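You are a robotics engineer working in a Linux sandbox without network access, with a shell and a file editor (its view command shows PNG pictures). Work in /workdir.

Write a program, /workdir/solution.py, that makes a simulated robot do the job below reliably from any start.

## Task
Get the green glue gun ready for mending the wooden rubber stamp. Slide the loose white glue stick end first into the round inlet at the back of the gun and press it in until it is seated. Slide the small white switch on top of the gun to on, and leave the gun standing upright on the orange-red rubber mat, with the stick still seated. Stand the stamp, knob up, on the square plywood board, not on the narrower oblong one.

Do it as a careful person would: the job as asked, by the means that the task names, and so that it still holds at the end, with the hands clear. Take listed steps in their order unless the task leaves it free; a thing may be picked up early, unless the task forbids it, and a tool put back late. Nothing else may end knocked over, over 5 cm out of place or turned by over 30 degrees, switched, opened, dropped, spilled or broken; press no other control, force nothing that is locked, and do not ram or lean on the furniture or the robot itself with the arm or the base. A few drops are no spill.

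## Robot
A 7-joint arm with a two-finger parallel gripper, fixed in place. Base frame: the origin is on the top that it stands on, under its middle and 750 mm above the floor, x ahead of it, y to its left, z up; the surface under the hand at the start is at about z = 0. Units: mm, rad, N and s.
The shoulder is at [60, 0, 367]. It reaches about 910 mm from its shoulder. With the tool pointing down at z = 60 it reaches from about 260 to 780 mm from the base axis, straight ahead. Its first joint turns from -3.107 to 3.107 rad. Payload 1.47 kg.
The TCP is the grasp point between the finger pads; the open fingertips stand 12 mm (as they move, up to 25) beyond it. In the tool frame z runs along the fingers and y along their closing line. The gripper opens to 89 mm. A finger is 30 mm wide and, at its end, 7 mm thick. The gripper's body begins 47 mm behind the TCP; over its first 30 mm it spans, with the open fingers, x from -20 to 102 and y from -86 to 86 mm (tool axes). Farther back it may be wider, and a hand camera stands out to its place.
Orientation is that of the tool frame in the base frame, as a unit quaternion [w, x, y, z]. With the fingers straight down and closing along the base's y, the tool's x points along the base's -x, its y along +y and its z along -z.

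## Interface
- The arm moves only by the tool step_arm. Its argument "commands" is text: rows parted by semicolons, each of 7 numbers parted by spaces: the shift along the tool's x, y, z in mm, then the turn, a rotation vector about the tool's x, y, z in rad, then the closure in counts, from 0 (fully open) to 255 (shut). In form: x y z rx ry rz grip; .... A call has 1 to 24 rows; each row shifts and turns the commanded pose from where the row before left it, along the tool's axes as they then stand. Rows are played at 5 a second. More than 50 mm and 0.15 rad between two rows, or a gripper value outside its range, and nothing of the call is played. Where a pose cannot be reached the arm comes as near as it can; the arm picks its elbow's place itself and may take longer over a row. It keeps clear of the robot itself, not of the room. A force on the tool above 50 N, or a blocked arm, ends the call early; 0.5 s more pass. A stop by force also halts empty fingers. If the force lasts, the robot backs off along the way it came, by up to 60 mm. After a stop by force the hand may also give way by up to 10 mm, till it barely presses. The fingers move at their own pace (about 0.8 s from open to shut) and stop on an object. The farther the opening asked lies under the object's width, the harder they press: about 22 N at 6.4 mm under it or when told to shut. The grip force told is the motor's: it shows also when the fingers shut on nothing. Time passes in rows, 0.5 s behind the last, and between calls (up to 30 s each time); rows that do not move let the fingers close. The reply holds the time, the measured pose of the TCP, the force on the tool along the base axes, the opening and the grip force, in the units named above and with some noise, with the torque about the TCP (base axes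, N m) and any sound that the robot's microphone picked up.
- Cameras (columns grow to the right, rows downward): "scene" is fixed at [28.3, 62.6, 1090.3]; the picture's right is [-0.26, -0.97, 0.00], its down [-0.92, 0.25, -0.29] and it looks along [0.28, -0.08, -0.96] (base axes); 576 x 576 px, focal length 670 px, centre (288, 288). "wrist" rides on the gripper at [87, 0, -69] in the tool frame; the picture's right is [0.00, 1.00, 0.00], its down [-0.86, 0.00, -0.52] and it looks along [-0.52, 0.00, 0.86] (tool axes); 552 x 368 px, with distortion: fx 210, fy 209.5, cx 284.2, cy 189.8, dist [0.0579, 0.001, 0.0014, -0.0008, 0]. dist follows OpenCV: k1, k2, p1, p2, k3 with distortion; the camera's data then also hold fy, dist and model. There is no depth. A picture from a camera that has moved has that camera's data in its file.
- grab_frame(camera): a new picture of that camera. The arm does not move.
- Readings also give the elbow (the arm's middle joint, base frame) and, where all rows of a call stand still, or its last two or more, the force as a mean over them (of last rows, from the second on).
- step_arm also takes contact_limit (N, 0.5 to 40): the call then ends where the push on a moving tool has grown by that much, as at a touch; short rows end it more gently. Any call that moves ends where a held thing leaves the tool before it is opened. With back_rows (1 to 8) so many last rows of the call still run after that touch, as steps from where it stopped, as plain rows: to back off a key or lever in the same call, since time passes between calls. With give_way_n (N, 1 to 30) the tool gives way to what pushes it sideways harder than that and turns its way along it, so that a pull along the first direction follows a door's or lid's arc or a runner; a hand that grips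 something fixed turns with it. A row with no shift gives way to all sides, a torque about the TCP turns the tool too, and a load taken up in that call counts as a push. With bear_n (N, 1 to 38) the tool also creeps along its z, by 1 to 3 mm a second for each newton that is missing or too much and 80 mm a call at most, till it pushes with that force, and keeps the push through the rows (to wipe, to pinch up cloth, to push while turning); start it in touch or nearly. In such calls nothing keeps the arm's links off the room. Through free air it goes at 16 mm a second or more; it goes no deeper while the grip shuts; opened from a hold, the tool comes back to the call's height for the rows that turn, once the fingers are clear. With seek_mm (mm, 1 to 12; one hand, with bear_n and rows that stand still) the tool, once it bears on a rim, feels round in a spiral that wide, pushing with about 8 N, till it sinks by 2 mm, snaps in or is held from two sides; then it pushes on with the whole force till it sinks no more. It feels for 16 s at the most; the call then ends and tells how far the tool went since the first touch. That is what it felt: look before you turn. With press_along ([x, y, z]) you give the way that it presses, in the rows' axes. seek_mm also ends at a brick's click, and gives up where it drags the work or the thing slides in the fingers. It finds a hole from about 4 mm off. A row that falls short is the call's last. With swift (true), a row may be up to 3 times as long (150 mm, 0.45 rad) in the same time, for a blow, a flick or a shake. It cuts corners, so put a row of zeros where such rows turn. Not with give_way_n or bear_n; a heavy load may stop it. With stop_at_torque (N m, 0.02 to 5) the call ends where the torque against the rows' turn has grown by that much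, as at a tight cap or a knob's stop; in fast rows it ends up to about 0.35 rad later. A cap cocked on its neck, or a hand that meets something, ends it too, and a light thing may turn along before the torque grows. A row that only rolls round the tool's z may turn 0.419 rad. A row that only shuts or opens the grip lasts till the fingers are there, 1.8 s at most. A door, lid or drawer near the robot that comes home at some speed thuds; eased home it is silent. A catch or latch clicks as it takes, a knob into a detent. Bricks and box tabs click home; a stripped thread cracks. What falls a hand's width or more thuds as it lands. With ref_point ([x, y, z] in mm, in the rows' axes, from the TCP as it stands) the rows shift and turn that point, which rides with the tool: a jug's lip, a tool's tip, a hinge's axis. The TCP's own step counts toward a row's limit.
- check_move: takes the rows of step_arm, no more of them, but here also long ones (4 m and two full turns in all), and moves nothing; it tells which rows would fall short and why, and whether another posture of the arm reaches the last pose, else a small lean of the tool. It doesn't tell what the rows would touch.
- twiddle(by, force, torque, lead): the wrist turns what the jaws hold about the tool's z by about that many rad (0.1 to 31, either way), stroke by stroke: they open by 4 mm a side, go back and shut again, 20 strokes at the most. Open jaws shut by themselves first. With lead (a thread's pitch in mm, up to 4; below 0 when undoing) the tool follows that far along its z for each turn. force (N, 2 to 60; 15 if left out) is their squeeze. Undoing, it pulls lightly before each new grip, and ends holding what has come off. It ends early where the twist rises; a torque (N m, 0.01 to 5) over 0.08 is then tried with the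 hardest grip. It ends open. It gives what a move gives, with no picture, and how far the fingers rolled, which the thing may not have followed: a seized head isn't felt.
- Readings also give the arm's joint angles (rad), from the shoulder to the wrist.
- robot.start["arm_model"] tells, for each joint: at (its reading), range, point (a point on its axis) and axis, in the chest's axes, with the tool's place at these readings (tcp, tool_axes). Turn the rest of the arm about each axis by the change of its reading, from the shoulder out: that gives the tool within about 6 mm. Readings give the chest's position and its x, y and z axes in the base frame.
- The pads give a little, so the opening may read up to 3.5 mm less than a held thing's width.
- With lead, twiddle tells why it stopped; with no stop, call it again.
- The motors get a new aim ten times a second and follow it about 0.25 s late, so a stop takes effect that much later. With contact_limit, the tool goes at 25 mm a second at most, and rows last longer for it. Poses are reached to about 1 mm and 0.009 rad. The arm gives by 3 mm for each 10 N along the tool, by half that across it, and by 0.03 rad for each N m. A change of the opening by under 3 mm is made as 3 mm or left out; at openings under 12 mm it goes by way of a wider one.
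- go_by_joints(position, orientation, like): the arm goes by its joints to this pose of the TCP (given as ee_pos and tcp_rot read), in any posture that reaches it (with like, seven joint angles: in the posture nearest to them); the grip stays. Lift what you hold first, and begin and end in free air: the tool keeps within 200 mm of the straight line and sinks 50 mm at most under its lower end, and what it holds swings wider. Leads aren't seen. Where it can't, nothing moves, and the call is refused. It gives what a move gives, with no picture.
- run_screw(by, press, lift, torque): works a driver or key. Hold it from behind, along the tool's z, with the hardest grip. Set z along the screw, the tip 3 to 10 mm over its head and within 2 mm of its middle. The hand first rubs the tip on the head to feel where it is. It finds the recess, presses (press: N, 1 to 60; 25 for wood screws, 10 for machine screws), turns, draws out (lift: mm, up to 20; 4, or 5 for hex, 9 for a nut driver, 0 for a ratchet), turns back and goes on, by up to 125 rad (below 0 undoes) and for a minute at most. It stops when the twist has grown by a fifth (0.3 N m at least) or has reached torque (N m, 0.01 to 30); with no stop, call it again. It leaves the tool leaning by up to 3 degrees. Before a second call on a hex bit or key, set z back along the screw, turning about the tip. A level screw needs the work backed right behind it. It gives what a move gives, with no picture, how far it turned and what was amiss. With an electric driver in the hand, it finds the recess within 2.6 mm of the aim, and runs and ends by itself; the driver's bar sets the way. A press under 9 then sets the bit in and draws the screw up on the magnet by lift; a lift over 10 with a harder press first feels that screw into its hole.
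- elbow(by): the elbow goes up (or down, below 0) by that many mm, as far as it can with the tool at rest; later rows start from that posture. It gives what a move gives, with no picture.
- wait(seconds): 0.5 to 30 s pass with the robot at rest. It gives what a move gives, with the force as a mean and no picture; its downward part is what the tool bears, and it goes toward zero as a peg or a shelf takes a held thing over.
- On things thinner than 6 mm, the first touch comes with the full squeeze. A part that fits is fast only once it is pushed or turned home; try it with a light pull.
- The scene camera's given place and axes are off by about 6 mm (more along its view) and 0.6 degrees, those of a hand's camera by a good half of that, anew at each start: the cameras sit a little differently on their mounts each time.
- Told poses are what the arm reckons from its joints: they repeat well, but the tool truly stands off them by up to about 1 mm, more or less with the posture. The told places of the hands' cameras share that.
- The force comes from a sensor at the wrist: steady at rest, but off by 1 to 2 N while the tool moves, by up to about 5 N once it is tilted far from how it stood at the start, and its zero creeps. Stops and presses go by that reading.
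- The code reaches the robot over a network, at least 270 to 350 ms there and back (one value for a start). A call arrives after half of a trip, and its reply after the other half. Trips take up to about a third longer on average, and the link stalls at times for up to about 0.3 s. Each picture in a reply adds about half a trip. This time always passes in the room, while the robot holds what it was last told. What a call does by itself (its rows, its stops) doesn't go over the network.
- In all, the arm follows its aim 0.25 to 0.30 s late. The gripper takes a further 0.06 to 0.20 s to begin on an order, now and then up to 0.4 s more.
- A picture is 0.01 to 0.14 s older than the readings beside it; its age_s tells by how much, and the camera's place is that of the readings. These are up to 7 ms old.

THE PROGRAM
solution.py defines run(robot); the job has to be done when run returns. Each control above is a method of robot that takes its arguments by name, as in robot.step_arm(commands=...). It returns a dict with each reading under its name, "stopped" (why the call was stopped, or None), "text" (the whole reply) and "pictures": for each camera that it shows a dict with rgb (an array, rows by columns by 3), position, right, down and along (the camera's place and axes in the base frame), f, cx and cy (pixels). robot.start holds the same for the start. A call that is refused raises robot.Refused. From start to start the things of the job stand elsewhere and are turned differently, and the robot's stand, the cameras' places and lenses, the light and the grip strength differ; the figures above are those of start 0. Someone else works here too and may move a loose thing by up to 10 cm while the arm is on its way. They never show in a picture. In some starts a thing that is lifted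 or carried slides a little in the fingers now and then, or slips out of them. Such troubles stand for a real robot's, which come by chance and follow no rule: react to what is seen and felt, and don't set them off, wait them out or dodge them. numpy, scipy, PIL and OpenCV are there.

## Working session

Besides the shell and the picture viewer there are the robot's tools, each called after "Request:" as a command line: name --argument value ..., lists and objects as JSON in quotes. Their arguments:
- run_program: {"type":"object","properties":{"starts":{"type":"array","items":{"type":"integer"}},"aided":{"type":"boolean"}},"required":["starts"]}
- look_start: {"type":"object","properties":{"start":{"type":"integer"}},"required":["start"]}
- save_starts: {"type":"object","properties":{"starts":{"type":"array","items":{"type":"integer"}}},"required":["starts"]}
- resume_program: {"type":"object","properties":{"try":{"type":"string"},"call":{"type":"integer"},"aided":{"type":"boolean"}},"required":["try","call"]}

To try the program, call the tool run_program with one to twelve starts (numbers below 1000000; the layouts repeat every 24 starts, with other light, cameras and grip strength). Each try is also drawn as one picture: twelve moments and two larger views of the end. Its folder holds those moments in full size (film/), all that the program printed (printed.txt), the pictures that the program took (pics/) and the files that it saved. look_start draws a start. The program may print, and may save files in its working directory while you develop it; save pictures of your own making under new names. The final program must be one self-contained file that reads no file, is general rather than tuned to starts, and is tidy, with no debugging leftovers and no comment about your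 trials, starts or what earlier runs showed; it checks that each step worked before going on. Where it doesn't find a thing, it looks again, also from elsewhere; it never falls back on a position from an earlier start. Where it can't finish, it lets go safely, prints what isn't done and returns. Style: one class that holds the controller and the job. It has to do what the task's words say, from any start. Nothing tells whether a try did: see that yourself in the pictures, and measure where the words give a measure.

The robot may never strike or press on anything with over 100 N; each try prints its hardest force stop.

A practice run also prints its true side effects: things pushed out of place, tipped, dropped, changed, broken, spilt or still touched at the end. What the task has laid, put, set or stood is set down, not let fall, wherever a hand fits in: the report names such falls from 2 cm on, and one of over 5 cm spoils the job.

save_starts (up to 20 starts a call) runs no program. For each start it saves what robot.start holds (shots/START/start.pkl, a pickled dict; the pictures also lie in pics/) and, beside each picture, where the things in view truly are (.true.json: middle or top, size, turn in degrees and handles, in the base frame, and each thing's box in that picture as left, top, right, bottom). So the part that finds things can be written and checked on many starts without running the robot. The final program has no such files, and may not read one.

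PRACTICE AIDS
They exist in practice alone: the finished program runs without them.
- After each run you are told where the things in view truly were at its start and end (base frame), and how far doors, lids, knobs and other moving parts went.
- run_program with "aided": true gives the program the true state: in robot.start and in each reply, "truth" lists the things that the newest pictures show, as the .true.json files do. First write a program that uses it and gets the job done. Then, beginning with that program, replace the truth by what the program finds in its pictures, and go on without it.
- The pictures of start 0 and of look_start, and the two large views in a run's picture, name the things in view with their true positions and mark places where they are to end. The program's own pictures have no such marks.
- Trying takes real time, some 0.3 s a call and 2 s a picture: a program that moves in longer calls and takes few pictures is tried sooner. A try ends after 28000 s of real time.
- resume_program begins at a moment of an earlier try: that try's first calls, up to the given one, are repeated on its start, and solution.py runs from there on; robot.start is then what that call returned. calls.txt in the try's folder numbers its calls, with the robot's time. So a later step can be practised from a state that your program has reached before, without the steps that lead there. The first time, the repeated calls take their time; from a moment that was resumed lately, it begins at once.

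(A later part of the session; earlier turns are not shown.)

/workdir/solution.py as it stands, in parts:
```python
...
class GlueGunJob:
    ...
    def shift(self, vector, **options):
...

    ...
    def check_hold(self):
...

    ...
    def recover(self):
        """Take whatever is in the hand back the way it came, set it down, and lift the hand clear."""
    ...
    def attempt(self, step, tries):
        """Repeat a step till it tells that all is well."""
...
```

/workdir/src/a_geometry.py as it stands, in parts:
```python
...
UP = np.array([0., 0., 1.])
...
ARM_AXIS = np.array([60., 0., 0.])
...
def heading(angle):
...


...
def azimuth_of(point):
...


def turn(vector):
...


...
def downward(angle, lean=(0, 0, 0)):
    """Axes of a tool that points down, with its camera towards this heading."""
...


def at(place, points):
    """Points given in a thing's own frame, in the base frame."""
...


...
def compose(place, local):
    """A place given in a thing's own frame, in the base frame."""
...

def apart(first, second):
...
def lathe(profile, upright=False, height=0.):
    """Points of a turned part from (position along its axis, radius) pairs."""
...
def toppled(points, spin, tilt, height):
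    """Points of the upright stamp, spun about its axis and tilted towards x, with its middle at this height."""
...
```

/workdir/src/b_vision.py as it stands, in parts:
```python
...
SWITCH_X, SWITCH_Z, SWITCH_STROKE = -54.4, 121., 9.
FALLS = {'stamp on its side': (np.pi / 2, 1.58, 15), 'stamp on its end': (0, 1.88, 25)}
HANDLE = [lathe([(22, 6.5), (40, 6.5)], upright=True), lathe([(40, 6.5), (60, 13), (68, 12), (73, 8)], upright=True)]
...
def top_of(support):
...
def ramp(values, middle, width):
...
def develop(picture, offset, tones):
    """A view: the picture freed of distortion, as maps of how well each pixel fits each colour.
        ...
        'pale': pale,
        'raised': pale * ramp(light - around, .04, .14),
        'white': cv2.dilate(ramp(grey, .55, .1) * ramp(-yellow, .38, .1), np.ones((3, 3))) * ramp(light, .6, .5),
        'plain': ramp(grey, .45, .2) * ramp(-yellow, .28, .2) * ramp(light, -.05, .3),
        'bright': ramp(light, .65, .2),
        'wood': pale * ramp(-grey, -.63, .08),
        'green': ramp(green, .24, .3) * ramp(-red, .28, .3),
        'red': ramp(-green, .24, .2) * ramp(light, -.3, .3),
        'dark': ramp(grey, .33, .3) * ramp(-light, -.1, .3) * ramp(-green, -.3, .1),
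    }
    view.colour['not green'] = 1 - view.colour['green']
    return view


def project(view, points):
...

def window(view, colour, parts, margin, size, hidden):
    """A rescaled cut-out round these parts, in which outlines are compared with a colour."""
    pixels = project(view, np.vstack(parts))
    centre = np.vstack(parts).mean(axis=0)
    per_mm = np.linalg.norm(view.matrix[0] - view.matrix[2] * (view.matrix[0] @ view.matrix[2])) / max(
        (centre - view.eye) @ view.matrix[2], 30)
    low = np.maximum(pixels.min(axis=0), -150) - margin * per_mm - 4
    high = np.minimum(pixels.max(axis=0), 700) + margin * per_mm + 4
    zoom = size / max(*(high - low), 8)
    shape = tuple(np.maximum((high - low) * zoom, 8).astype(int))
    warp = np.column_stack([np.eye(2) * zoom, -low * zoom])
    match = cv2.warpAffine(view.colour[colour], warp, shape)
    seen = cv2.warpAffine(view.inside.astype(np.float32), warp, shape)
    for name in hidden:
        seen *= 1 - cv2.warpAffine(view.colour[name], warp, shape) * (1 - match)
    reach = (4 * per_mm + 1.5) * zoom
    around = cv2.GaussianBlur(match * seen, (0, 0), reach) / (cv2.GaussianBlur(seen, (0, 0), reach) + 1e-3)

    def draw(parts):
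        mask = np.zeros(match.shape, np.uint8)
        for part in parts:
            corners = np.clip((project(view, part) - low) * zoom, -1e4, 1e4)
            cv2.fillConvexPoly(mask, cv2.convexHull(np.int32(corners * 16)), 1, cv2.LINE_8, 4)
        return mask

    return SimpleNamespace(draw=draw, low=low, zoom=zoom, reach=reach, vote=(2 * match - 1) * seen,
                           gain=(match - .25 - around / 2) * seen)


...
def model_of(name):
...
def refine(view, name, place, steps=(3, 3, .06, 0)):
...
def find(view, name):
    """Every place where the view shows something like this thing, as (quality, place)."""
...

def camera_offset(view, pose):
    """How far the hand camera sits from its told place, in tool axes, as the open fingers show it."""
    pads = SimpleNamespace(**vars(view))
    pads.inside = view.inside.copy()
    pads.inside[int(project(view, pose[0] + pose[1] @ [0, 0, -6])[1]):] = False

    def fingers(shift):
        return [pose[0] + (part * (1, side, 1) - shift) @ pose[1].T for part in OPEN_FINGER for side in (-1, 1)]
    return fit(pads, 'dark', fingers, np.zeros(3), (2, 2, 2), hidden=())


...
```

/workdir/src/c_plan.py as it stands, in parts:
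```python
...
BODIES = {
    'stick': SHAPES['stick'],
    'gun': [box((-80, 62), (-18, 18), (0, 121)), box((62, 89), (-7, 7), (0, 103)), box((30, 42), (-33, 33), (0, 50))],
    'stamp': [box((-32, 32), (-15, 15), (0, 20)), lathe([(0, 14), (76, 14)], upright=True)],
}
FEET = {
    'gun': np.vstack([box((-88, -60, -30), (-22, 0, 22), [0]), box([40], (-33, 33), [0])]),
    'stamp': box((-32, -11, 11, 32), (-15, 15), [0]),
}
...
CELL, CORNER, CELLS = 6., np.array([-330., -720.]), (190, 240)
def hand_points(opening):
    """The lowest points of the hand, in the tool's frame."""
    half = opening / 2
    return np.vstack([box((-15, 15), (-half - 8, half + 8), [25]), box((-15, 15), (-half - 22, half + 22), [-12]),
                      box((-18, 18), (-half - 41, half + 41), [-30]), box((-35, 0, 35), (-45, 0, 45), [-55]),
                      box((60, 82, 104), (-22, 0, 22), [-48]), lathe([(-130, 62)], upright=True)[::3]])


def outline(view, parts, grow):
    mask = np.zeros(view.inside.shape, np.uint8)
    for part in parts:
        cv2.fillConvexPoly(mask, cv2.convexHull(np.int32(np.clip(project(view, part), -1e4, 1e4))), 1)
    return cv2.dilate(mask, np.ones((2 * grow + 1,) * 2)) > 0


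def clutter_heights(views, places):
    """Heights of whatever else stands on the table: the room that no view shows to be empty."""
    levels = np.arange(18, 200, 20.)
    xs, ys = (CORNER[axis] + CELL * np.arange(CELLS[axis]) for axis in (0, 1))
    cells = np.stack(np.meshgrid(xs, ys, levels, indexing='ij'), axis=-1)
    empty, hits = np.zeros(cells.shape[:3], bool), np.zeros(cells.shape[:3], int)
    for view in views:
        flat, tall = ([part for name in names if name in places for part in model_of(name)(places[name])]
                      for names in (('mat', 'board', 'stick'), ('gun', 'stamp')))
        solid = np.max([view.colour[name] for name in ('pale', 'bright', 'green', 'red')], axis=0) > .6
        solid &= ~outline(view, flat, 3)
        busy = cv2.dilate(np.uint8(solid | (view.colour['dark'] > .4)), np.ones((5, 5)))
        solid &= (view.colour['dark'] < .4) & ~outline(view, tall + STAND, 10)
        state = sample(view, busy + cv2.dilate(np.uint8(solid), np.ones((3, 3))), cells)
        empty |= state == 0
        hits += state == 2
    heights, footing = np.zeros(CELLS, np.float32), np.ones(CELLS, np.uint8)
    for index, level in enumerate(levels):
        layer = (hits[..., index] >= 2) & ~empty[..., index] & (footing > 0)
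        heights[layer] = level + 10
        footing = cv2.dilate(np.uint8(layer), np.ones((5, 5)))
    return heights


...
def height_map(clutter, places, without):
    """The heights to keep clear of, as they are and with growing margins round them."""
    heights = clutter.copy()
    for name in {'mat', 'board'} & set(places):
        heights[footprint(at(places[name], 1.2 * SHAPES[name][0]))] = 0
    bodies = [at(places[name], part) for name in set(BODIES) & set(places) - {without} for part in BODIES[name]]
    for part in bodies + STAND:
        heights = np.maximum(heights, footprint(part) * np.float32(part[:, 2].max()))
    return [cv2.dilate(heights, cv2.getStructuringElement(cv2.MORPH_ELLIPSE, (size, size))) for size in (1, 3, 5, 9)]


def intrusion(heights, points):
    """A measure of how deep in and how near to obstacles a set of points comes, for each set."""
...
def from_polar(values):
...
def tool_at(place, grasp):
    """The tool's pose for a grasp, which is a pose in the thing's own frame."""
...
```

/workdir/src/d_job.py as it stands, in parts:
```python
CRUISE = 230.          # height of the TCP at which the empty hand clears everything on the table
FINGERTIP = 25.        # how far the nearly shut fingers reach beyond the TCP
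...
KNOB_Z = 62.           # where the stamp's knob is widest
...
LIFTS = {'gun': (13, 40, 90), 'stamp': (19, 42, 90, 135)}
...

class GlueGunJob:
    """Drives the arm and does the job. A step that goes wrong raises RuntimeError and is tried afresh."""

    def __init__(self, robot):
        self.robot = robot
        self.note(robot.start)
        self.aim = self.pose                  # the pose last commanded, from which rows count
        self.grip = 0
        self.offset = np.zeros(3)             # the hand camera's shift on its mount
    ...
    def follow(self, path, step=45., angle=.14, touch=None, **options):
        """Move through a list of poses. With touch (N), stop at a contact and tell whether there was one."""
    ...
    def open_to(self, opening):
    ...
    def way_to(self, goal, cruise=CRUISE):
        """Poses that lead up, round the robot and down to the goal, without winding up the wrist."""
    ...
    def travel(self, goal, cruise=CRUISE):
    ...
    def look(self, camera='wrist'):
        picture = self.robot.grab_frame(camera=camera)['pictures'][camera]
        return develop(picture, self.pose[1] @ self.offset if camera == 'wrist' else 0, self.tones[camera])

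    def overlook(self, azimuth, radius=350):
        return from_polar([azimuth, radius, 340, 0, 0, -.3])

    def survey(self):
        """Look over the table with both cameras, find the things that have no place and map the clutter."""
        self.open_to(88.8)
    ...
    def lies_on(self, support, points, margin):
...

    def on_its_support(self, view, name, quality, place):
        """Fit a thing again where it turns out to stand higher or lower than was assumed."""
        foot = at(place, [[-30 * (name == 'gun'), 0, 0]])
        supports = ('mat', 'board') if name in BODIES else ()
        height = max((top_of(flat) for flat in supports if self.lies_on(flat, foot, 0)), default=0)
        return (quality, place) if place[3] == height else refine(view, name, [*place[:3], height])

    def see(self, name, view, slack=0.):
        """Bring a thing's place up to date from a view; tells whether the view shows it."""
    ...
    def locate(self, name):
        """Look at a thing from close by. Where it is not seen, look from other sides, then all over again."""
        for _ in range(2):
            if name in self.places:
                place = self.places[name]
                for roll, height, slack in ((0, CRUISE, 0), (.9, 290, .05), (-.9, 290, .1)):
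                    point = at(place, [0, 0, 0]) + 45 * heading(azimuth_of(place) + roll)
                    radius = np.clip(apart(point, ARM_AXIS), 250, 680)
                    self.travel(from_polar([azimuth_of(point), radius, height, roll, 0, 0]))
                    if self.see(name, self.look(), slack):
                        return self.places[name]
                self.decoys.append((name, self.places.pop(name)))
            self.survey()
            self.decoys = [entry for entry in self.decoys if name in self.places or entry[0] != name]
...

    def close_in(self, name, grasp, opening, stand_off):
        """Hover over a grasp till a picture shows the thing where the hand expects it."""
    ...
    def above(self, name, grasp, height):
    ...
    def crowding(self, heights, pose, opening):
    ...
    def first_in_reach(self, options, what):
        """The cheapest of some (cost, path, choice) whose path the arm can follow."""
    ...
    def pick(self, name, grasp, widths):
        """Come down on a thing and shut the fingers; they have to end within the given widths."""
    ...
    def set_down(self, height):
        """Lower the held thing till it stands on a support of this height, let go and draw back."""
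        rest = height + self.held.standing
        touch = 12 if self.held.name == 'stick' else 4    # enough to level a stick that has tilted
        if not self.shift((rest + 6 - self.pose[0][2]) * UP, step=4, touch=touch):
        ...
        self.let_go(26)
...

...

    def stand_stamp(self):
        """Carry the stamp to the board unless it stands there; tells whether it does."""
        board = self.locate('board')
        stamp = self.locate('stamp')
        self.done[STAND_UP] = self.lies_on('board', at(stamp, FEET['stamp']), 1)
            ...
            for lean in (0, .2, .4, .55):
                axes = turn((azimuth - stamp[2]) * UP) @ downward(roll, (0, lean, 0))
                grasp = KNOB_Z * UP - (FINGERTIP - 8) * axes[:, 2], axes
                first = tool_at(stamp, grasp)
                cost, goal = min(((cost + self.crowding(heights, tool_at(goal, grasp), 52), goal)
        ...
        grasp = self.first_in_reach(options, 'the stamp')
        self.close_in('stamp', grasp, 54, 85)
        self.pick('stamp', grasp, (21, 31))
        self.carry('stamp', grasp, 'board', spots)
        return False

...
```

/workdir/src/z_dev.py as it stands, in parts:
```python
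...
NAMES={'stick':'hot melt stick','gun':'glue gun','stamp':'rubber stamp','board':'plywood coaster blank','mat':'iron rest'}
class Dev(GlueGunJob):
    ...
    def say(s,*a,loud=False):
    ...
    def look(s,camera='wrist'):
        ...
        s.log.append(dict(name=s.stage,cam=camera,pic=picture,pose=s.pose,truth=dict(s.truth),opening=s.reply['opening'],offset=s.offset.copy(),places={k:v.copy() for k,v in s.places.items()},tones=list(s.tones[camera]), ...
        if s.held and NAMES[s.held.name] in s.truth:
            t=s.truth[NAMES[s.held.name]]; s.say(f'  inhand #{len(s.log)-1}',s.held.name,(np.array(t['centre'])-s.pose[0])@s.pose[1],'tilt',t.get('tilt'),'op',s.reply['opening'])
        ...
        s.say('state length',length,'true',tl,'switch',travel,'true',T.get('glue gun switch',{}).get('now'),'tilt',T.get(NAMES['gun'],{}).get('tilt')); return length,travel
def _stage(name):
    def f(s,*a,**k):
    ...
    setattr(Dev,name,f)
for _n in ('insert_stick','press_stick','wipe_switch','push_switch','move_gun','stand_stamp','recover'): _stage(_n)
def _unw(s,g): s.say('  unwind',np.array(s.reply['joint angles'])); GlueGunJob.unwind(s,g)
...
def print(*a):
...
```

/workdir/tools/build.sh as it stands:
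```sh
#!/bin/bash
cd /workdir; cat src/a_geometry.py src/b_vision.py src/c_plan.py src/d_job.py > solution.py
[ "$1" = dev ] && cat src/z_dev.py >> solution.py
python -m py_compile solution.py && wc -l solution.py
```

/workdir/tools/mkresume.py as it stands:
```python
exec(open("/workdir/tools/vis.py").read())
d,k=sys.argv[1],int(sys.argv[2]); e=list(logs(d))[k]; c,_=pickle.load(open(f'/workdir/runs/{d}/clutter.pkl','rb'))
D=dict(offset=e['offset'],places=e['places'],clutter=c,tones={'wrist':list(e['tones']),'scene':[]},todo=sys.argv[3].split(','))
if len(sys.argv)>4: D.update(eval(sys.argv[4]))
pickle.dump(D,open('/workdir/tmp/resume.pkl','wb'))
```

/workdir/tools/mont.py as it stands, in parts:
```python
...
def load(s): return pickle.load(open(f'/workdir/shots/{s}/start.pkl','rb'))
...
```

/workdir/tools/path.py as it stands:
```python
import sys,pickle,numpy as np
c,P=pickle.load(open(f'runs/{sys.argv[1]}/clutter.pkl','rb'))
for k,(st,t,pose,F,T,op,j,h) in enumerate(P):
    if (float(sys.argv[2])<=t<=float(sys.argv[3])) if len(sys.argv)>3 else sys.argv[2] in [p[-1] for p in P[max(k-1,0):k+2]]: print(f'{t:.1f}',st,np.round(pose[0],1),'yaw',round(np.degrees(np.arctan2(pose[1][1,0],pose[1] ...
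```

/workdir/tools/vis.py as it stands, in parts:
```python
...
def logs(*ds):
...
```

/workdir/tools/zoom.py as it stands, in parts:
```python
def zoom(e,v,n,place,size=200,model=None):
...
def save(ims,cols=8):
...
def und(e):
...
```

```bash
cd /workdir && python3 - <<'E'
def rep(a,b):
    global s
    assert s.count(a)==1,(a,s.count(a)); s=s.replace(a,b)
p='src/d_job.py'; s=open(p).read()
rep('''        picture = self.robot.grab_frame(camera=camera)['pictures'][camera]
        return develop(picture, self.pose[1] @ self.offset if camera == 'wrist' else 0, self.tones[camera])
''','''        picture = self.robot.grab_frame(camera=camera)['pictures'][camera]
        return develop(picture, self.pose[1] @ self.offset if camera == 'wrist' else 0, self.tones[camera])

    def look_at(self, place, roll, height):
        point = at(place, [0, 0, 0]) + 45 * heading(azimuth_of(place) + roll)
        self.travel(from_polar([azimuth_of(point), np.clip(apart(point, ARM_AXIS), 250, 680), height, roll, 0, 0]))
        return self.look()
''')
rep('''                place = self.places[name]
                for roll, height, slack in ((0, CRUISE, 0), (.9, 290, .05), (-.9, 290, .1)):
                    point = at(place, [0, 0, 0]) + 45 * heading(azimuth_of(place) + roll)
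                    radius = np.clip(apart(point, ARM_AXIS), 250, 680)
                    self.travel(from_polar([azimuth_of(point), radius, height, roll, 0, 0]))
                    if self.see(name, self.look(), slack):
''','''                for roll, height, slack in ((0, CRUISE, 0), (.9, 290, .05), (-.9, 290, .1)):
                    if self.see(name, self.look_at(self.places[name], roll, height), slack):
''')
rep('''    def on_its_support(self, view, name, quality, place):
        """Fit a thing again where it turns out to stand higher or lower than was assumed."""
        foot = at(place, [[-30 * (name == 'gun'), 0, 0]])
        supports = ('mat', 'board') if name in BODIES else ()
        height = max((top_of(flat) for flat in supports if self.lies_on(flat, foot, 0)), default=0)
''','''    def ground(self, point):
        """The height of the mat, the board or the table under a point."""
        return max((top_of(flat) for flat in FLATS if self.lies_on(flat, point[None], 0)), default=0)

    def on_its_support(self, view, name, quality, place):
        """Fit a thing again where it turns out to stand higher or lower than was assumed."""
        foot = at(place, [-30 * (name == 'gun') + 20 * (name in FALLS), 0, 0])
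        height = 0 if name in FLATS else self.ground(foot)
''')
rep('''    def stand_stamp(self):
        """Carry the stamp to the board unless it stands there; tells whether it does."""
        board = self.locate('board')
''','''    def fallen_stamp(self):
        """Look from three sides where the stamp was let go; gives the posture in which it lies there, if it does."""
        last = self.places['stamp']
        views = [self.look_at(last, roll, 260) for roll in (.8, -.8, 0)]
        for view in views:
            tell_from_board(view, self.places['board'])
        hints = [(name, self.on_its_support(view, name, quality, place)[1]) for view in views for name in FALLS
                 for quality, place in find(view, name) if quality > .45 and apart(place, last) < 220]
        fits = [(name, *zip(*(refine(view, name, place) for view in views))) for name, place in hints]
        for name, qualities, places in sorted(fits, key=lambda entry: -np.median(entry[1])):
            if np.median(qualities) > .55:
                self.places[name] = np.median(places, axis=0)
                return name
        return None

    def right_stamp(self, name):
        """Take the fallen stamp by its knob, turn it upright in the air and set it down close by."""
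        place, knob = self.places[name], toppled(KNOB_Z * UP, *FALLS[name])
        heights = height_map(self.clutter, self.places, 'stamp')
        options = []
        for lean, x, y, swing in product((.55, .3), (60, 20, -20, -60), (0, -40, 40), np.arange(-3, 3.1, .5)):
            grasp = by_knob(knob, downward(0, (0, lean, 0)))
            way = [tool_at(compose(place, share * np.array([x, y, swing, 0])),
                           by_knob((1 - share) * knob * (1, 0, 0) + (KNOB_Z + 24) * UP,
                                   downward(0, (0, lean - share * np.pi / 2, 0)))) for share in np.linspace(0, 1, 9)]
            spot = compose(place, (x, y, swing + FALLS[name][0], 0))
            grounds = [self.ground(foot) for foot in at(spot, 1.3 * FEET['stamp'])]
            cost = max(self.crowding(heights, pose, 52) for pose in [tool_at(place, grasp), *way[::2]])
            cost += intrusion(heights, at(spot, FEET['stamp'])) + 20 * np.ptp(grounds) + np.hypot(x, y) / 8
            options.append((cost + 4 * abs(swing) - 40 * lean,
                            lambda grasp=grasp, way=way: self.way_to(tool_at(place, grasp)) + way,
                            (grasp, way, np.array([*spot[:3], max(grounds)]))))
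        grasp, way, self.places['stamp'] = self.first_in_reach(options, 'the fallen stamp')
        self.open_to(50)
        self.travel(self.above(name, grasp, 85))
        self.pick(name, grasp, (21, 31))
        self.follow(way, step=10, angle=.07)
        self.held.standing = way[-1][0][2] - 24 - place[3]
        self.set_down(self.places['stamp'][3])

    def stand_stamp(self):
        """Carry the stamp to the board unless it stands there; tells whether it does."""
        self.done[STAND_UP] = False
        board = self.locate('board')
        posture = self.tries[STAND_UP] and 'stamp' in self.places and self.fallen_stamp()
        if posture:
            self.right_stamp(posture)
            return False
''')
rep("""                axes = turn((azimuth - stamp[2]) * UP) @ downward(roll, (0, lean, 0))
                grasp = KNOB_Z * UP - (FINGERTIP - 8) * axes[:, 2], axes
""","""                grasp = by_knob(KNOB_Z * UP, turn((azimuth - stamp[2]) * UP) @ downward(roll, (0, lean, 0)))
""")
rep("""        self.close_in('stamp', grasp, 54, 85)
""","""        self.close_in('stamp', grasp, 54, 85)
        self.tries[STAND_UP] += 1
""")
rep('''class GlueGunJob:''','''def by_knob(knob, axes):
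    """The grasp with the stamp's knob between the ends of the fingers."""
    return knob - (FINGERTIP - 8) * axes[:, 2], axes


class GlueGunJob:''')
rep("touch = 12 if self.held.name == 'stick' else 4    # enough to level a stick that has tilted",
    "touch = 4 if self.held.name in LIFTS else 12    # enough to level what may have tilted in the fingers")
open(p,'w').write(s)

p='src/b_vision.py'; s=open(p).read()
rep('''def camera_offset''','''def tell_from_board(view, board):
    """Add the fallen stamp's colour to a view: pale wood, and of that only what stands out where the board is."""
    on_board = outline(view, model_of('board')(board), 1)
    view.colour['fallen'] = np.where(on_board, ramp(view.colour['raised'], .5, .3), view.colour['pale'])


def camera_offset''')
rep("FALLS = {","FLATS = ('mat', 'board')\nFALLS = {")
c=open('src/c_plan.py').read()
a=c.index("def outline"); b=c.index("def clutter_heights")
rep("def window(",c[a:b]+"def window(")
open(p,'w').write(s)
s=c[:a]+c[b:]
rep("for name in {'mat', 'board'} & set(places):","for name in set(FLATS) & set(places):")
rep("lathe([(-130, 62)], upright=True)[::3]","lathe([(-130, 62), (-220, 62)], upright=True)[::3]")
open('src/c_plan.py','w').write(s)
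p='src/z_dev.py'; s=open(p).read()
rep("'stand_stamp','recover')","'stand_stamp','right_stamp','recover')")
rep("if s.held and NAMES[s.held.name] in s.truth","if s.held and NAMES.get(s.held.name) in s.truth")
rep("def _stage(","""    def fallen_stamp(s):
        n=super().fallen_stamp(); s.say('  fallen?',n,s.places.get(n,''),s.truth.get(NAMES['stamp']),loud=bool(n)); return n
def _stage(""")
open(p,'w').write(s)
E
python3 tools/mkresume.py 028_start36 40 stand_stamp "dict(tries={'stand the stamp on the board':1})"; tools/build.sh dev
```

```text
1276 solution.py
```

Request:
resume_program --try "028_start36" --call 170 --aided true

```text
start 36: the program ran to its end; ended at 379 s after 97 calls; force stops 0; side effects: none; picture: runs/032_start36/film.png
truly, at the start (base frame, mm): hot melt stick middle [270.0, -120.0, 5.0], turned -90.0 degrees; glue gun inlet top [436.0, -181.0, 95.0], turned 44.0 degrees; glue gun switch middle [463.0, -157.0, 117.0], slid to 0.0 (shut 0.0, open 9.0); rubber stamp middle [158.0, -224.0, 38.0], turned -131.0 degrees; plywood coaster blank middle [165.0, 330.0, 3.0], turned 106.0 degrees; glue gun middle [422.0, -194.0, 56.0], turned -138.0 degrees; iron rest top [390.0, -378.0, 6.0], turned -99.0 degrees
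truly, at the end (base frame, mm): hot melt stick middle [460.0, -390.0, 100.0], turned -98.0 degrees; glue gun inlet top [410.0, -382.0, 101.0], turned -39.0 degrees; glue gun switch middle [437.0, -387.0, 123.0], slid to 9.0 (shut 0.0, open 9.0); rubber stamp middle [162.0, 331.0, 43.0], turned -89.0 degrees; plywood coaster blank middle [165.0, 330.0, 3.0], turned 106.0 degrees; glue gun middle [391.0, -380.0, 62.0], turned 171.0 degrees; iron rest top [390.0, -378.0, 6.0], turned -99.0 degrees; glue pump middle [356.0, 330.0, 166.0], slid to -0.0 (shut 0.0, open 13.0); flat paste brush middle [277.0, 215.0, 89.0], turned 83.0 degrees; glue pump bottle middle [370.0, 330.0, 67.0], turned -90.0 degrees; plywood offcut middle [150.0, 215.0, 2.0], turned 176.0 degrees; brush pot middle [300.0, 200.0, 40.0], turned 90.0 degrees; sponge middle [150.0, 530.0, 16.0]; scrap bowl middle [-50.0, 250.0, 26.0], turned 90.0 degrees; rinsing jar middle [0.0, 550.0, 48.0], turned 90.0 degrees; ink pad middle [350.0, 475.0, 6.0], turned 90.0 degrees
truly, parts that move: glue gun switch slides from 0 (shut) to 9 (open) mm: 0 at the start, 0 to 9 on the way, 9 at the end; dryer switch slides from 0 (shut) to 9 (open) mm: 0 at the start, 0 to 0 on the way, 0 at the end; glue pump slides from 0 (shut) to 13 (open) mm: -0 at the start, -0 to -0 on the way, -0 at the end; ink pad lid turns from 0 (shut) to 180 (open) degrees: 180 at the start, 180 to 180 on the way, 180 at the end; glue gun trigger slides from 0 (shut) to 13 (open) mm: -0 at the start, -0 to -0 on the way, -0 at the end
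[253]   fallen? stamp on its side [289.6 -62.9   5.2   0. ] {'name': 'rubber stamp', 'centre': [288.0, -60.0, 15.0], 'size': [64.0, 30.0, 76.0], 'yaw': -150.0, 'tilt': 91, 'foot_top_z': [-1.0, 30.0]}
{'seat the glue stick': False, 'switch the gun on': False, 'stand the gun on the mat': False, 'stand the stamp on the board': np.True_}
```

```bash
cd /workdir && cut -c1-220 runs/032_start36/dev.txt | head -60
```

```text
[236] > stand_stamp
[240]    reply [175.4 375.6 231.3] F [-0.3, -0.4, 0.0] op 28.1 None ['heard: thud']
[240]   see #0 board True q=0.96 shift 0.2 err [ 2.6 -0.9 -0. ]
[253]   fallen? stamp on its side [289.6 -62.9   5.2   0. ] {'name': 'rubber stamp', 'centre': [288.0, -60.0, 15.0], 'size': [64.0, 30.0, 76.0], 'yaw': -150.0, 'tilt': 91, 'foot_top_z': [-1.0, 30.0]}
[253] > right_stamp
[253]   plan the fallen stamp checks 1 cost -17.5
[266]   picked stamp on its side 27.7 [305.9 -91.8  29.3] polar [-0.7  0.4  0.4] j [-0.6  0.5  0.1  2.5  0.4  0.7  0.2]
[278]    reply [299.1 -64.3  75.7] F [-0.8, 0.6, 2.1] op 27.7 stopped in row 5: the force on the tool changed by as much as was aske []
[282] > stand_stamp
[291]   see #4 board True q=0.91 shift 0.5 err [ 2.9 -0.5 -0.2]
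[303]   fallen? None  {'name': 'rubber stamp', 'centre': [300.0, -79.0, 38.0], 'size': [64.0, 30.0, 76.0], 'yaw': -179.0, 'tilt': 0, 'foot_top_z': [0.0, 76.0]}
[307]   see #8 stamp True q=0.90 shift 1.4 err [-0.9  1.3 -0.2]
[307]   plan the stamp checks 1 cost 1.8
[311]   see #9 stamp True q=0.88 shift 1.8 err [ 0.2  2.7 -0.2]
[317]   picked stamp 27.7 [300.6 -82.2  79.4] polar [-0.6 -0.   0. ] j [ 0.4  0.1 -0.7  3.   0.3  0.1  0.4]
[317]   plan the way to the board checks 1 cost 56.2 lift 95.0 48.8 turn 91.0 from [299.8 -81.7] mid [243.1 108.2] to [164.6 332.9]
[351]   inhand #10 stamp [-3.1  0.1 41.4] tilt 1 op 27.7
[351]   see #10 board True q=0.84 shift 2.3 err [ 0.6 -0.8 -0.3]
[355]    reply [165.  332.6  84.5] F [-0.1, 0.0, 1.1] op 27.7 stopped in row 6: the force on the tool changed by as much as was aske []
[359] > stand_stamp
[362]   see #11 board True q=0.93 shift 2.1 err [ 2.7 -0.6 -0.2]
[372]   fallen? None  {'name': 'rubber stamp', 'centre': [162.0, 331.0, 43.0], 'size': [64.0, 30.0, 76.0], 'yaw': -89.0, 'tilt': 0, 'foot_top_z': [5.0, 81.0]}
[376]   see #15 stamp True q=0.74 shift 3.7 err [-3.  -0.8 -0.2]
[376] > recover
[376]   unwind [ 1.7 -0.1 -0.4  2.5 -0.1  0.8  0. ]
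!!! {'seat the glue stick': False, 'switch the gun on': False, 'stand the gun on the mat': False, 'stand the stamp on the board': np.True_}
[379] real 248.3
```

```bash
cd /workdir && python3 tools/path.py 032_start36 317 356 | cut -c1-110; ls runs/032_start36/film; python3 - <<'E'
exec(open("/workdir/tools/vis.py").read()); exec(open('/workdir/tools/zoom.py').read())
c,P=pickle.load(open('runs/032_start36/clutter.pkl','rb'))
i0,j0=np.rint((np.array([150,130])-CORNER)/CELL).astype(int)
print('   y',' '.join(f'{CORNER[1]+CELL*j:3.0f}' for j in range(j0,j0+26,2)))
for i in range(i0,i0+36,2): print(f'{CORNER[0]+CELL*i:4.0f}',' '.join(f'{c[i:i+2,j:j+2].max():3.0f}' for j in range(j0,j0+26,2)))
L=list(logs('028_start36'))
print([t for n,t in L[-1]['truth'].items() if 'brush' in n])
cv2.imwrite('tmp/f.png',np.hstack([und(L[k]) for k in (2,3,37)]))
E
```

```text
317.0 stand_stamp [300.6 -82.2  79.4] yaw -53 F [-0.2, 0.0, 2.7] T(tool) [-0.04 -0.08  0.02] 27.7 None
318.9 stand_stamp [300.  -82.  103.8] yaw -53 F [0.1, -0.3, -0.6] T(tool) [ 0.02 -0.04  0.  ] 27.7 stamp
320.4 stand_stamp [294.5 -60.5 103.2] yaw -46 F [-0.2, -0.3, -0.4] T(tool) [ 0.05 -0.01  0.01] 27.7 stamp
321.8 stand_stamp [288.2 -40.  102.9] yaw -40 F [-0.1, -0.4, -0.4] T(tool) [ 0.07 -0.02 -0.  ] 27.7 stamp
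323.3 stand_stamp [282.  -17.4 102.9] yaw -34 F [-0.3, -0.1, -0.5] T(tool) [0.04 0.04 0.  ] 27.7 stamp
324.7 stand_stamp [274.7   4.5 103.2] yaw -29 F [-0.2, 0.0, -0.3] T(tool) [0.01 0.04 0.  ] 27.7 stamp
326.1 stand_stamp [267.3  26.7 102.8] yaw -24 F [-0.3, -0.6, -0.2] T(tool) [0.1  0.01 0.  ] 27.7 stamp
327.6 stand_stamp [260.4  49.9 103.5] yaw -19 F [-0.3, 0.3, -0.3] T(tool) [-0.02  0.06  0.01] 27.7 stamp
329.0 stand_stamp [253.4  72.3 102.8] yaw -14 F [-0.2, -0.6, -0.6] T(tool) [0.11 0.01 0.01] 27.7 stamp
330.5 stand_stamp [246.7  96.  102.7] yaw -10 F [-0.3, -0.1, -0.7] T(tool) [0.03 0.04 0.01] 27.7 stamp
331.9 stand_stamp [240.5 118.3 103.4] yaw -6 F [-0.6, 0.0, -0.1] T(tool) [-0.    0.1  -0.01] 27.7 stamp
333.4 stand_stamp [234.4 139.1 109.7] yaw -1 F [-0.5, -0.2, -0.4] T(tool) [0.04 0.08 0.01] 27.7 stamp
334.8 stand_stamp [229.4 156.6 127.7] yaw 2 F [-0.2, -0.4, 0.0] T(tool) [0.07 0.03 0.01] 27.7 stamp
336.2 stand_stamp [226.8 167.6 148.5] yaw 4 F [-0.2, 0.2, -0.5] T(tool) [-0.02  0.03  0.01] 27.7 stamp
337.7 stand_stamp [223.3 178.8 171.6] yaw 6 F [0.1, -0.1, -0.7] T(tool) [ 0.01 -0.01  0.01] 27.7 stamp
339.1 stand_stamp [217.6 201.6 174. ] yaw 11 F [0.0, -0.1, -0.1] T(tool) [0.03 0.02 0.01] 27.7 stamp
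340.6 stand_stamp [211.1 224.7 174.2] yaw 14 F [0.0, 0.3, -0.6] T(tool) [-0.04  0.01  0.01] 27.7 stamp
342.0 stand_stamp [203.9 247.2 174.2] yaw 19 F [-0.3, 0.1, -0.4] T(tool) [-0.03  0.04  0.01] 27.7 stamp
343.4 stand_stamp [195.8 269.5 174.3] yaw 24 F [-0.3, 0.0, -0.3] T(tool) [-0.02  0.04 -0.  ] 27.7 stamp
344.9 stand_stamp [186.1 290.7 173.6] yaw 29 F [0.0, 0.0, -0.3] T(tool) [-0.01  0.    0.01] 27.7 stamp
346.3 stand_stamp [176.3 312.8 174.2] yaw 33 F [0.0, -0.3, -0.3] T(tool) [0.03 0.02 0.  ] 27.7 stamp
347.8 stand_stamp [172.6 320.2 151.1] yaw 35 F [-0.5, -0.2, -0.4] T(tool) [-0.    0.07  0.  ] 27.7 stamp
349.2 stand_stamp [169.  327.  127.9] yaw 37 F [-0.1, 0.0, -0.3] T(tool) [0.   0.01 0.01] 27.7 stamp
350.6 stand_stamp [164.4 333.  103.4] yaw 38 F [-0.2, -0.2, 0.1] T(tool) [0.01 0.04 0.01] 27.7 stamp
352.8 stand_stamp [165.  332.9  90.6] yaw 38 F [-0.2, -0.4, 0.0] T(tool) [0.04 0.06 0.  ] 27.7 stamp
354.9 stand_stamp [165.  332.6  84.5] yaw 38 F [-0.1, 0.0, 1.1] T(tool) [-0.05  0.02  0.01] 27.7 stamp
00_200s.png
01_211s.png
02_223s.png
03_236s.png
04_250s.png
05_264s.png
06_295s.png
07_311s.png
08_328s.png
09_345s.png
10_365s.png
11_379s.png
   y 132 144 156 168 180 192 204 216 228 240 252 264 276
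 150   0   0   0   0   0   0   0   0   0  28  48   0   0
 162   0   0   0   0   0   0   0   0  48  48  48   0   0
 174   0   0   0   0   0  28  28  48  68  68  28   0   0
 186   0   0   0   0  28  48  68  88  88  68   0   0   0
 198   0   0   0   0   0  48  68  88  88  48   0   0   0
 210   0   0   0   0   0   0   0   0   0   0   0   0   0
 222   0   0   0   0   0   0   0   0   0   0   0   0   0
 234   0   0   0   0   0   0   0   0   0   0   0   0   0
 246   0   0   0   0   0   0   0   0   0   0   0   0   0
 258   0   0   0   0   0   0   0   0   0   0   0   0   0
 270   0   0   0  68  88  88  88  88  88   0   0   0   0
 282   0   0   0  88 108 108  28  88  88   0   0   0   0
 294   0   0   0  88 108  28  48  48  88   0   0   0   0
 306   0   0   0  88 108  48  48  68  88   0   0   0   0
 318   0   0   0  88  88 108 108  88  88   0   0   0   0
 330   0   0   0   0  88  88  88  88   0   0   0   0   0
 342   0   0   0   0   0   0   0   0   0   0   0   0   0
 354   0   0   0   0   0   0   0   0   0   0   0   0   0
[{'name': 'flat paste brush', 'centre': [274.0, 200.0, 87.0], 'size': [16.0, 12.0, 190.0], 'yaw': 90.0, 'tilt': 33, 'foot_top_z': [4.0, 170.0]}, {'name': 'brush pot', 'centre': [300.0, 200.0, 40.0], 'size': [66.0, 66.0, 80.0], 'yaw': 90.0, 'tilt': 0, 'foot_top_z': [0.0, 80.0]}]
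```

View /workdir/tmp/f.png

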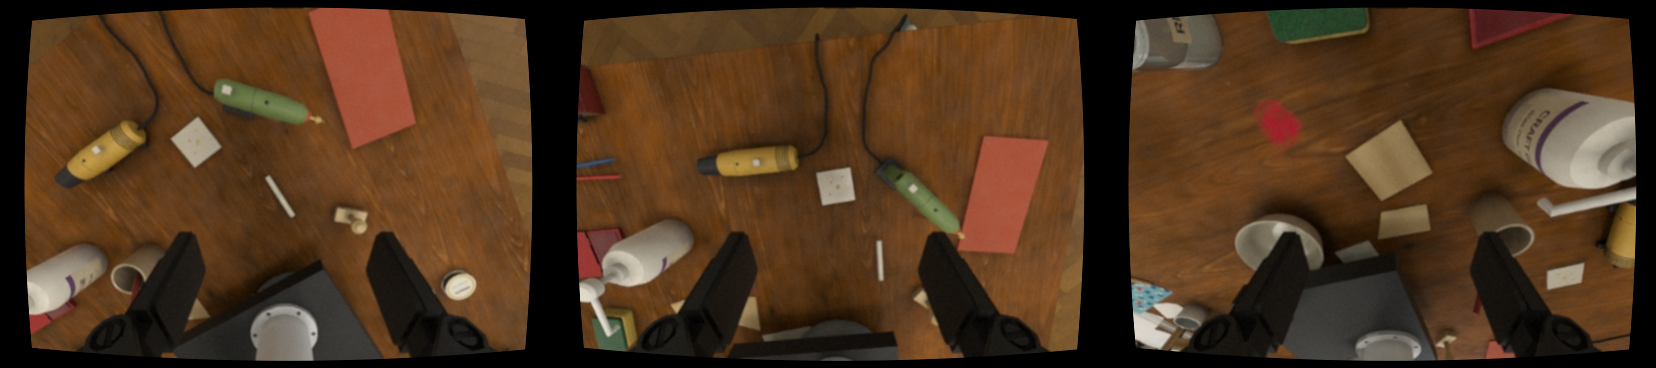

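```bash
cd /workdir && python3 - <<'E'
p='src/b_vision.py'; s=open(p).read()
s=s.replace("""        'dark': ramp(grey""","""        'crimson': ramp(red - yellow, .5, .2),
        'dark': ramp(grey""")
open(p,'w').write(s)
E
cat > tmp/a.py <<'E'
exec(open("/workdir/tools/vis.py").read()); exec(open('/workdir/tools/zoom.py').read())
ims=[]
for d in ('028_start36','030_start54','030_start48'):
    L=list(logs(d)); e=L[8]; row=[]
    b=e['truth']['flat paste brush']['centre']
    for x in [x for x in L[:8] if x['cam']=='wrist']:
        v=develop(x['pic'],x['pose'][1]@e['offset'],list(e['tones'])); p=project(v,np.array(b)+(0,0,30)).astype(int)
        if not(0<p[0]<552 and 0<p[1]<368): continue
        def c(im):
            im=cv2.copyMakeBorder(im,80,80,80,80,0); return im[p[1]:p[1]+160,p[0]:p[0]+160]
        ims.append(np.vstack([c(und(x)),c(np.uint8(np.dstack([v.colour['dark'],v.colour['red'],v.colour['crimson']])*255*v.inside[...,None]))]))
save(ims,len(ims))
E
python3 tmp/a.py
```

```text
(no output)
```

View /workdir/tmp/f.png

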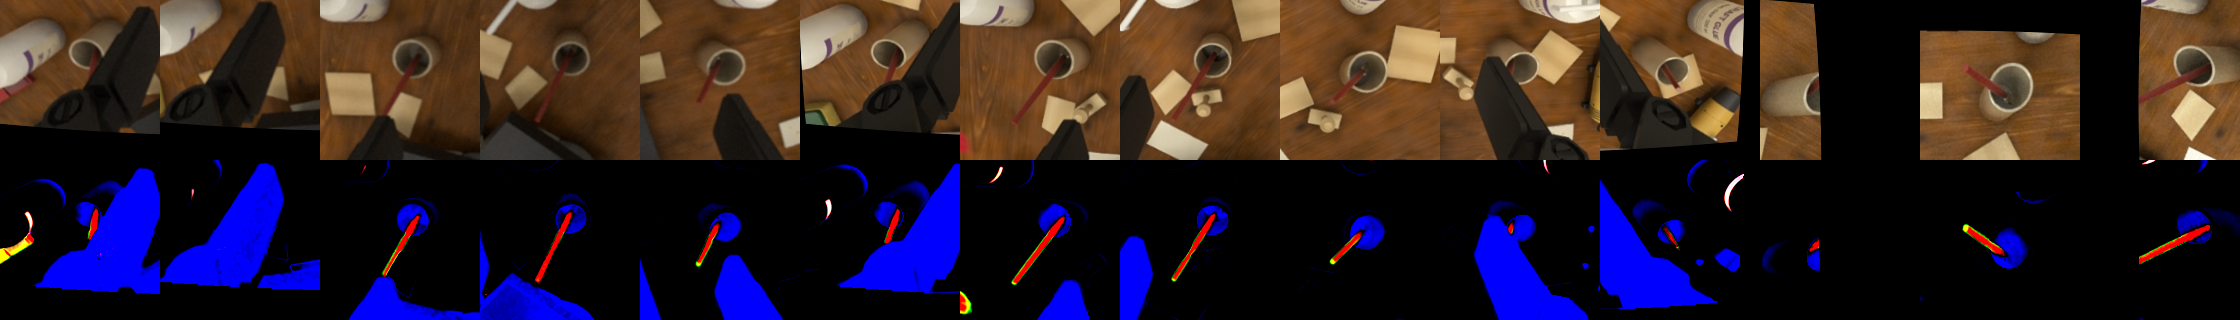

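```bash
cd /workdir && python3 - <<'E'
p='src/c_plan.py'; s=open(p).read()
s=s.replace("('pale', 'bright', 'green', 'red')]","('pale', 'bright', 'green', 'red', 'crimson')]")
s=s.replace("footing = cv2.dilate(np.uint8(layer), np.ones((5, 5)))","footing = cv2.dilate(np.uint8(layer), np.ones((7, 7)))")
open(p,'w').write(s)
E
python3 tools/t_map.py 028_start36 030_start54 030_start48 030_start49 030_start52 028_start34
```

```text
(no output)
```

View /workdir/tmp/f.png

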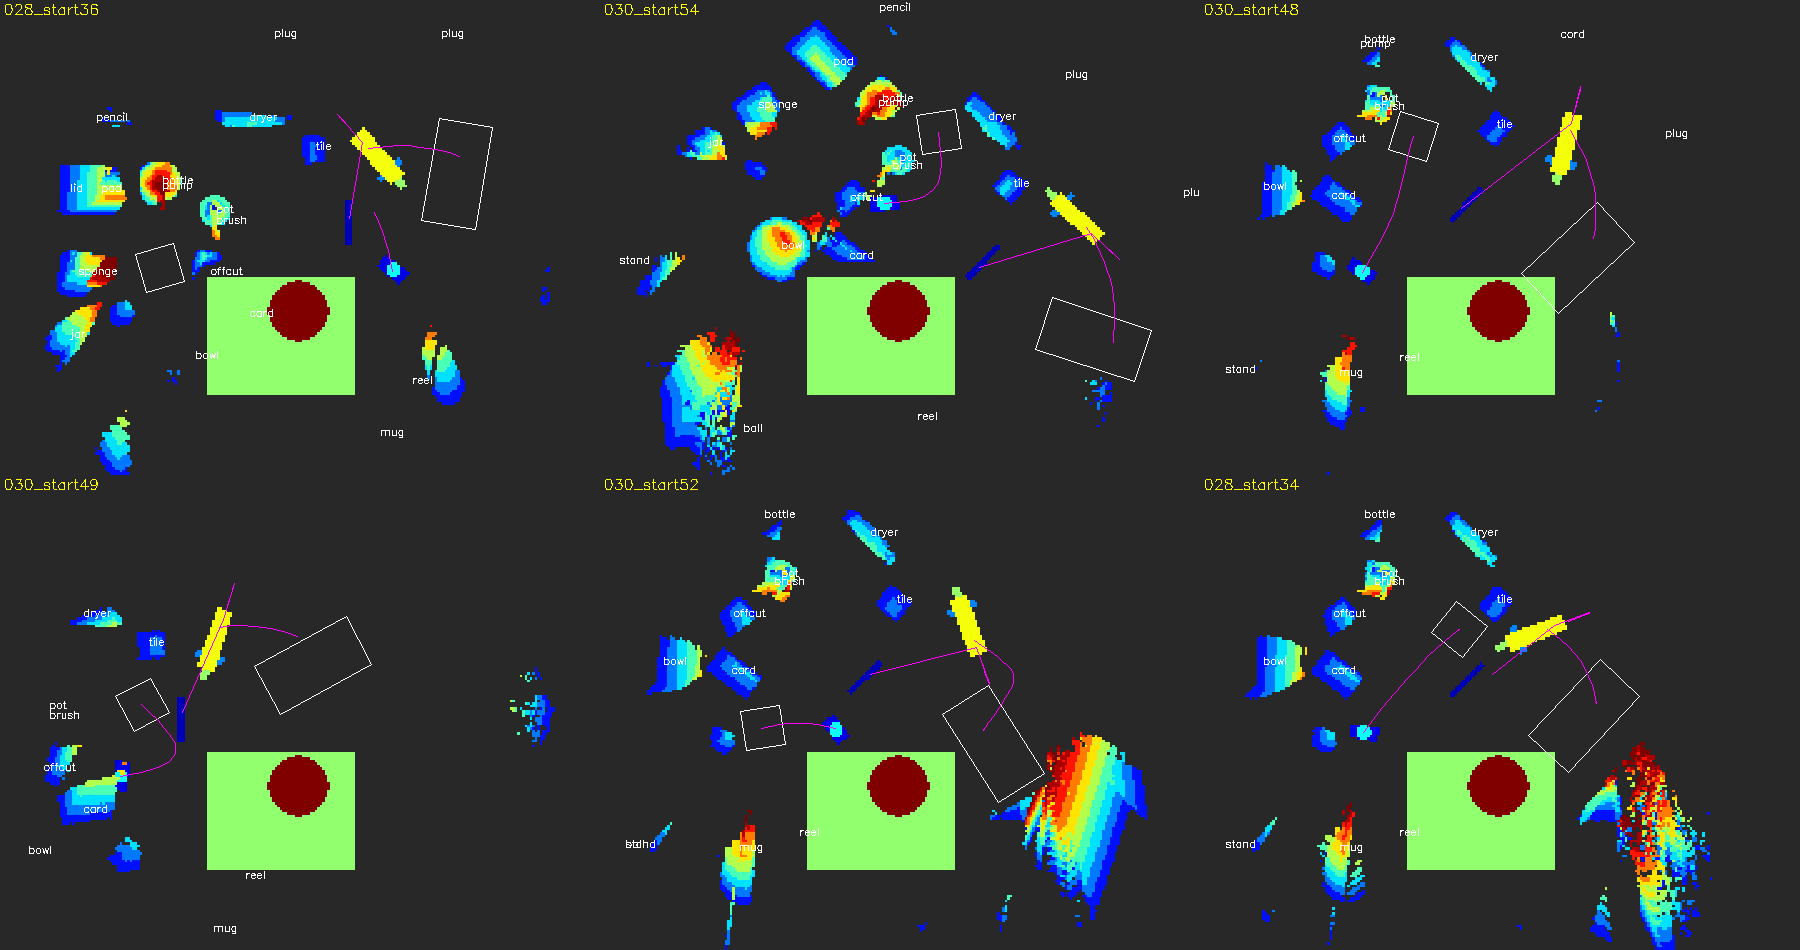

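```bash
cd /workdir && cat > tools/dev_tip.py <<'E'
class Tip(Dev):
    n=0
    def carry(s,*a):
        s.left=None; super().carry(*a)
    def has_slid(s,o):
        if s.held.name=='stamp' and s.n==0:
            rng=np.random.default_rng(int(abs(s.robot.start['ee_pos'][0])*10)+1)
            share=rng.choice([1,1,.5,.7,.3]); o=s.held.origin; b=s.places['board']
            if apart(s.pose[0],b)<(1-share)*apart(o,b)+12:
                s.n=1; a=s.places['stamp'][2]+rng.choice([1,3,1,3,0,2])*np.pi/2
                s.say('TIP at',s.pose[0],share,loud=True)
                s.follow([(s.aim[0],turn(heading(a+np.pi/2)*.8)@s.aim[1])],step=10,angle=.07)
                h=s.held; s.held=None; s.open_to(50); s.follow([s.aim]*4); s.shift(60*UP); s.open_to(0); s.held=h; s.check_hold()
        return super().has_slid(o)
def run(robot):
    global JOB
    job=JOB=Tip(robot)
    try: job.attempt(job.survey,3); job.attempt(job.stand_stamp,6); job.recover(); print(job.done[STAND_UP])
    finally:
        open('dev.txt','w').write('\n'.join(job.lines)+'\n'); pickle.dump(job.log,open('log.pkl','wb')); pickle.dump((job.clutter,job.path),open('clutter.pkl','wb'))
E
sed -i 's/o=s.held.origin; b=/g=s.held.origin; b=/; s/apart(o,b)/apart(g,b)/' tools/dev_tip.py
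sed -i "s/s.truth.get(NAMES\['stamp'\]),loud=bool(n))/[s.truth.get(NAMES['stamp'],{}).get(k) for k in ('centre','tilt')],loud=bool(n))/" src/z_dev.py
tools/build.sh dev; cat tools/dev_tip.py >> solution.py
```

```text
1277 solution.py
```

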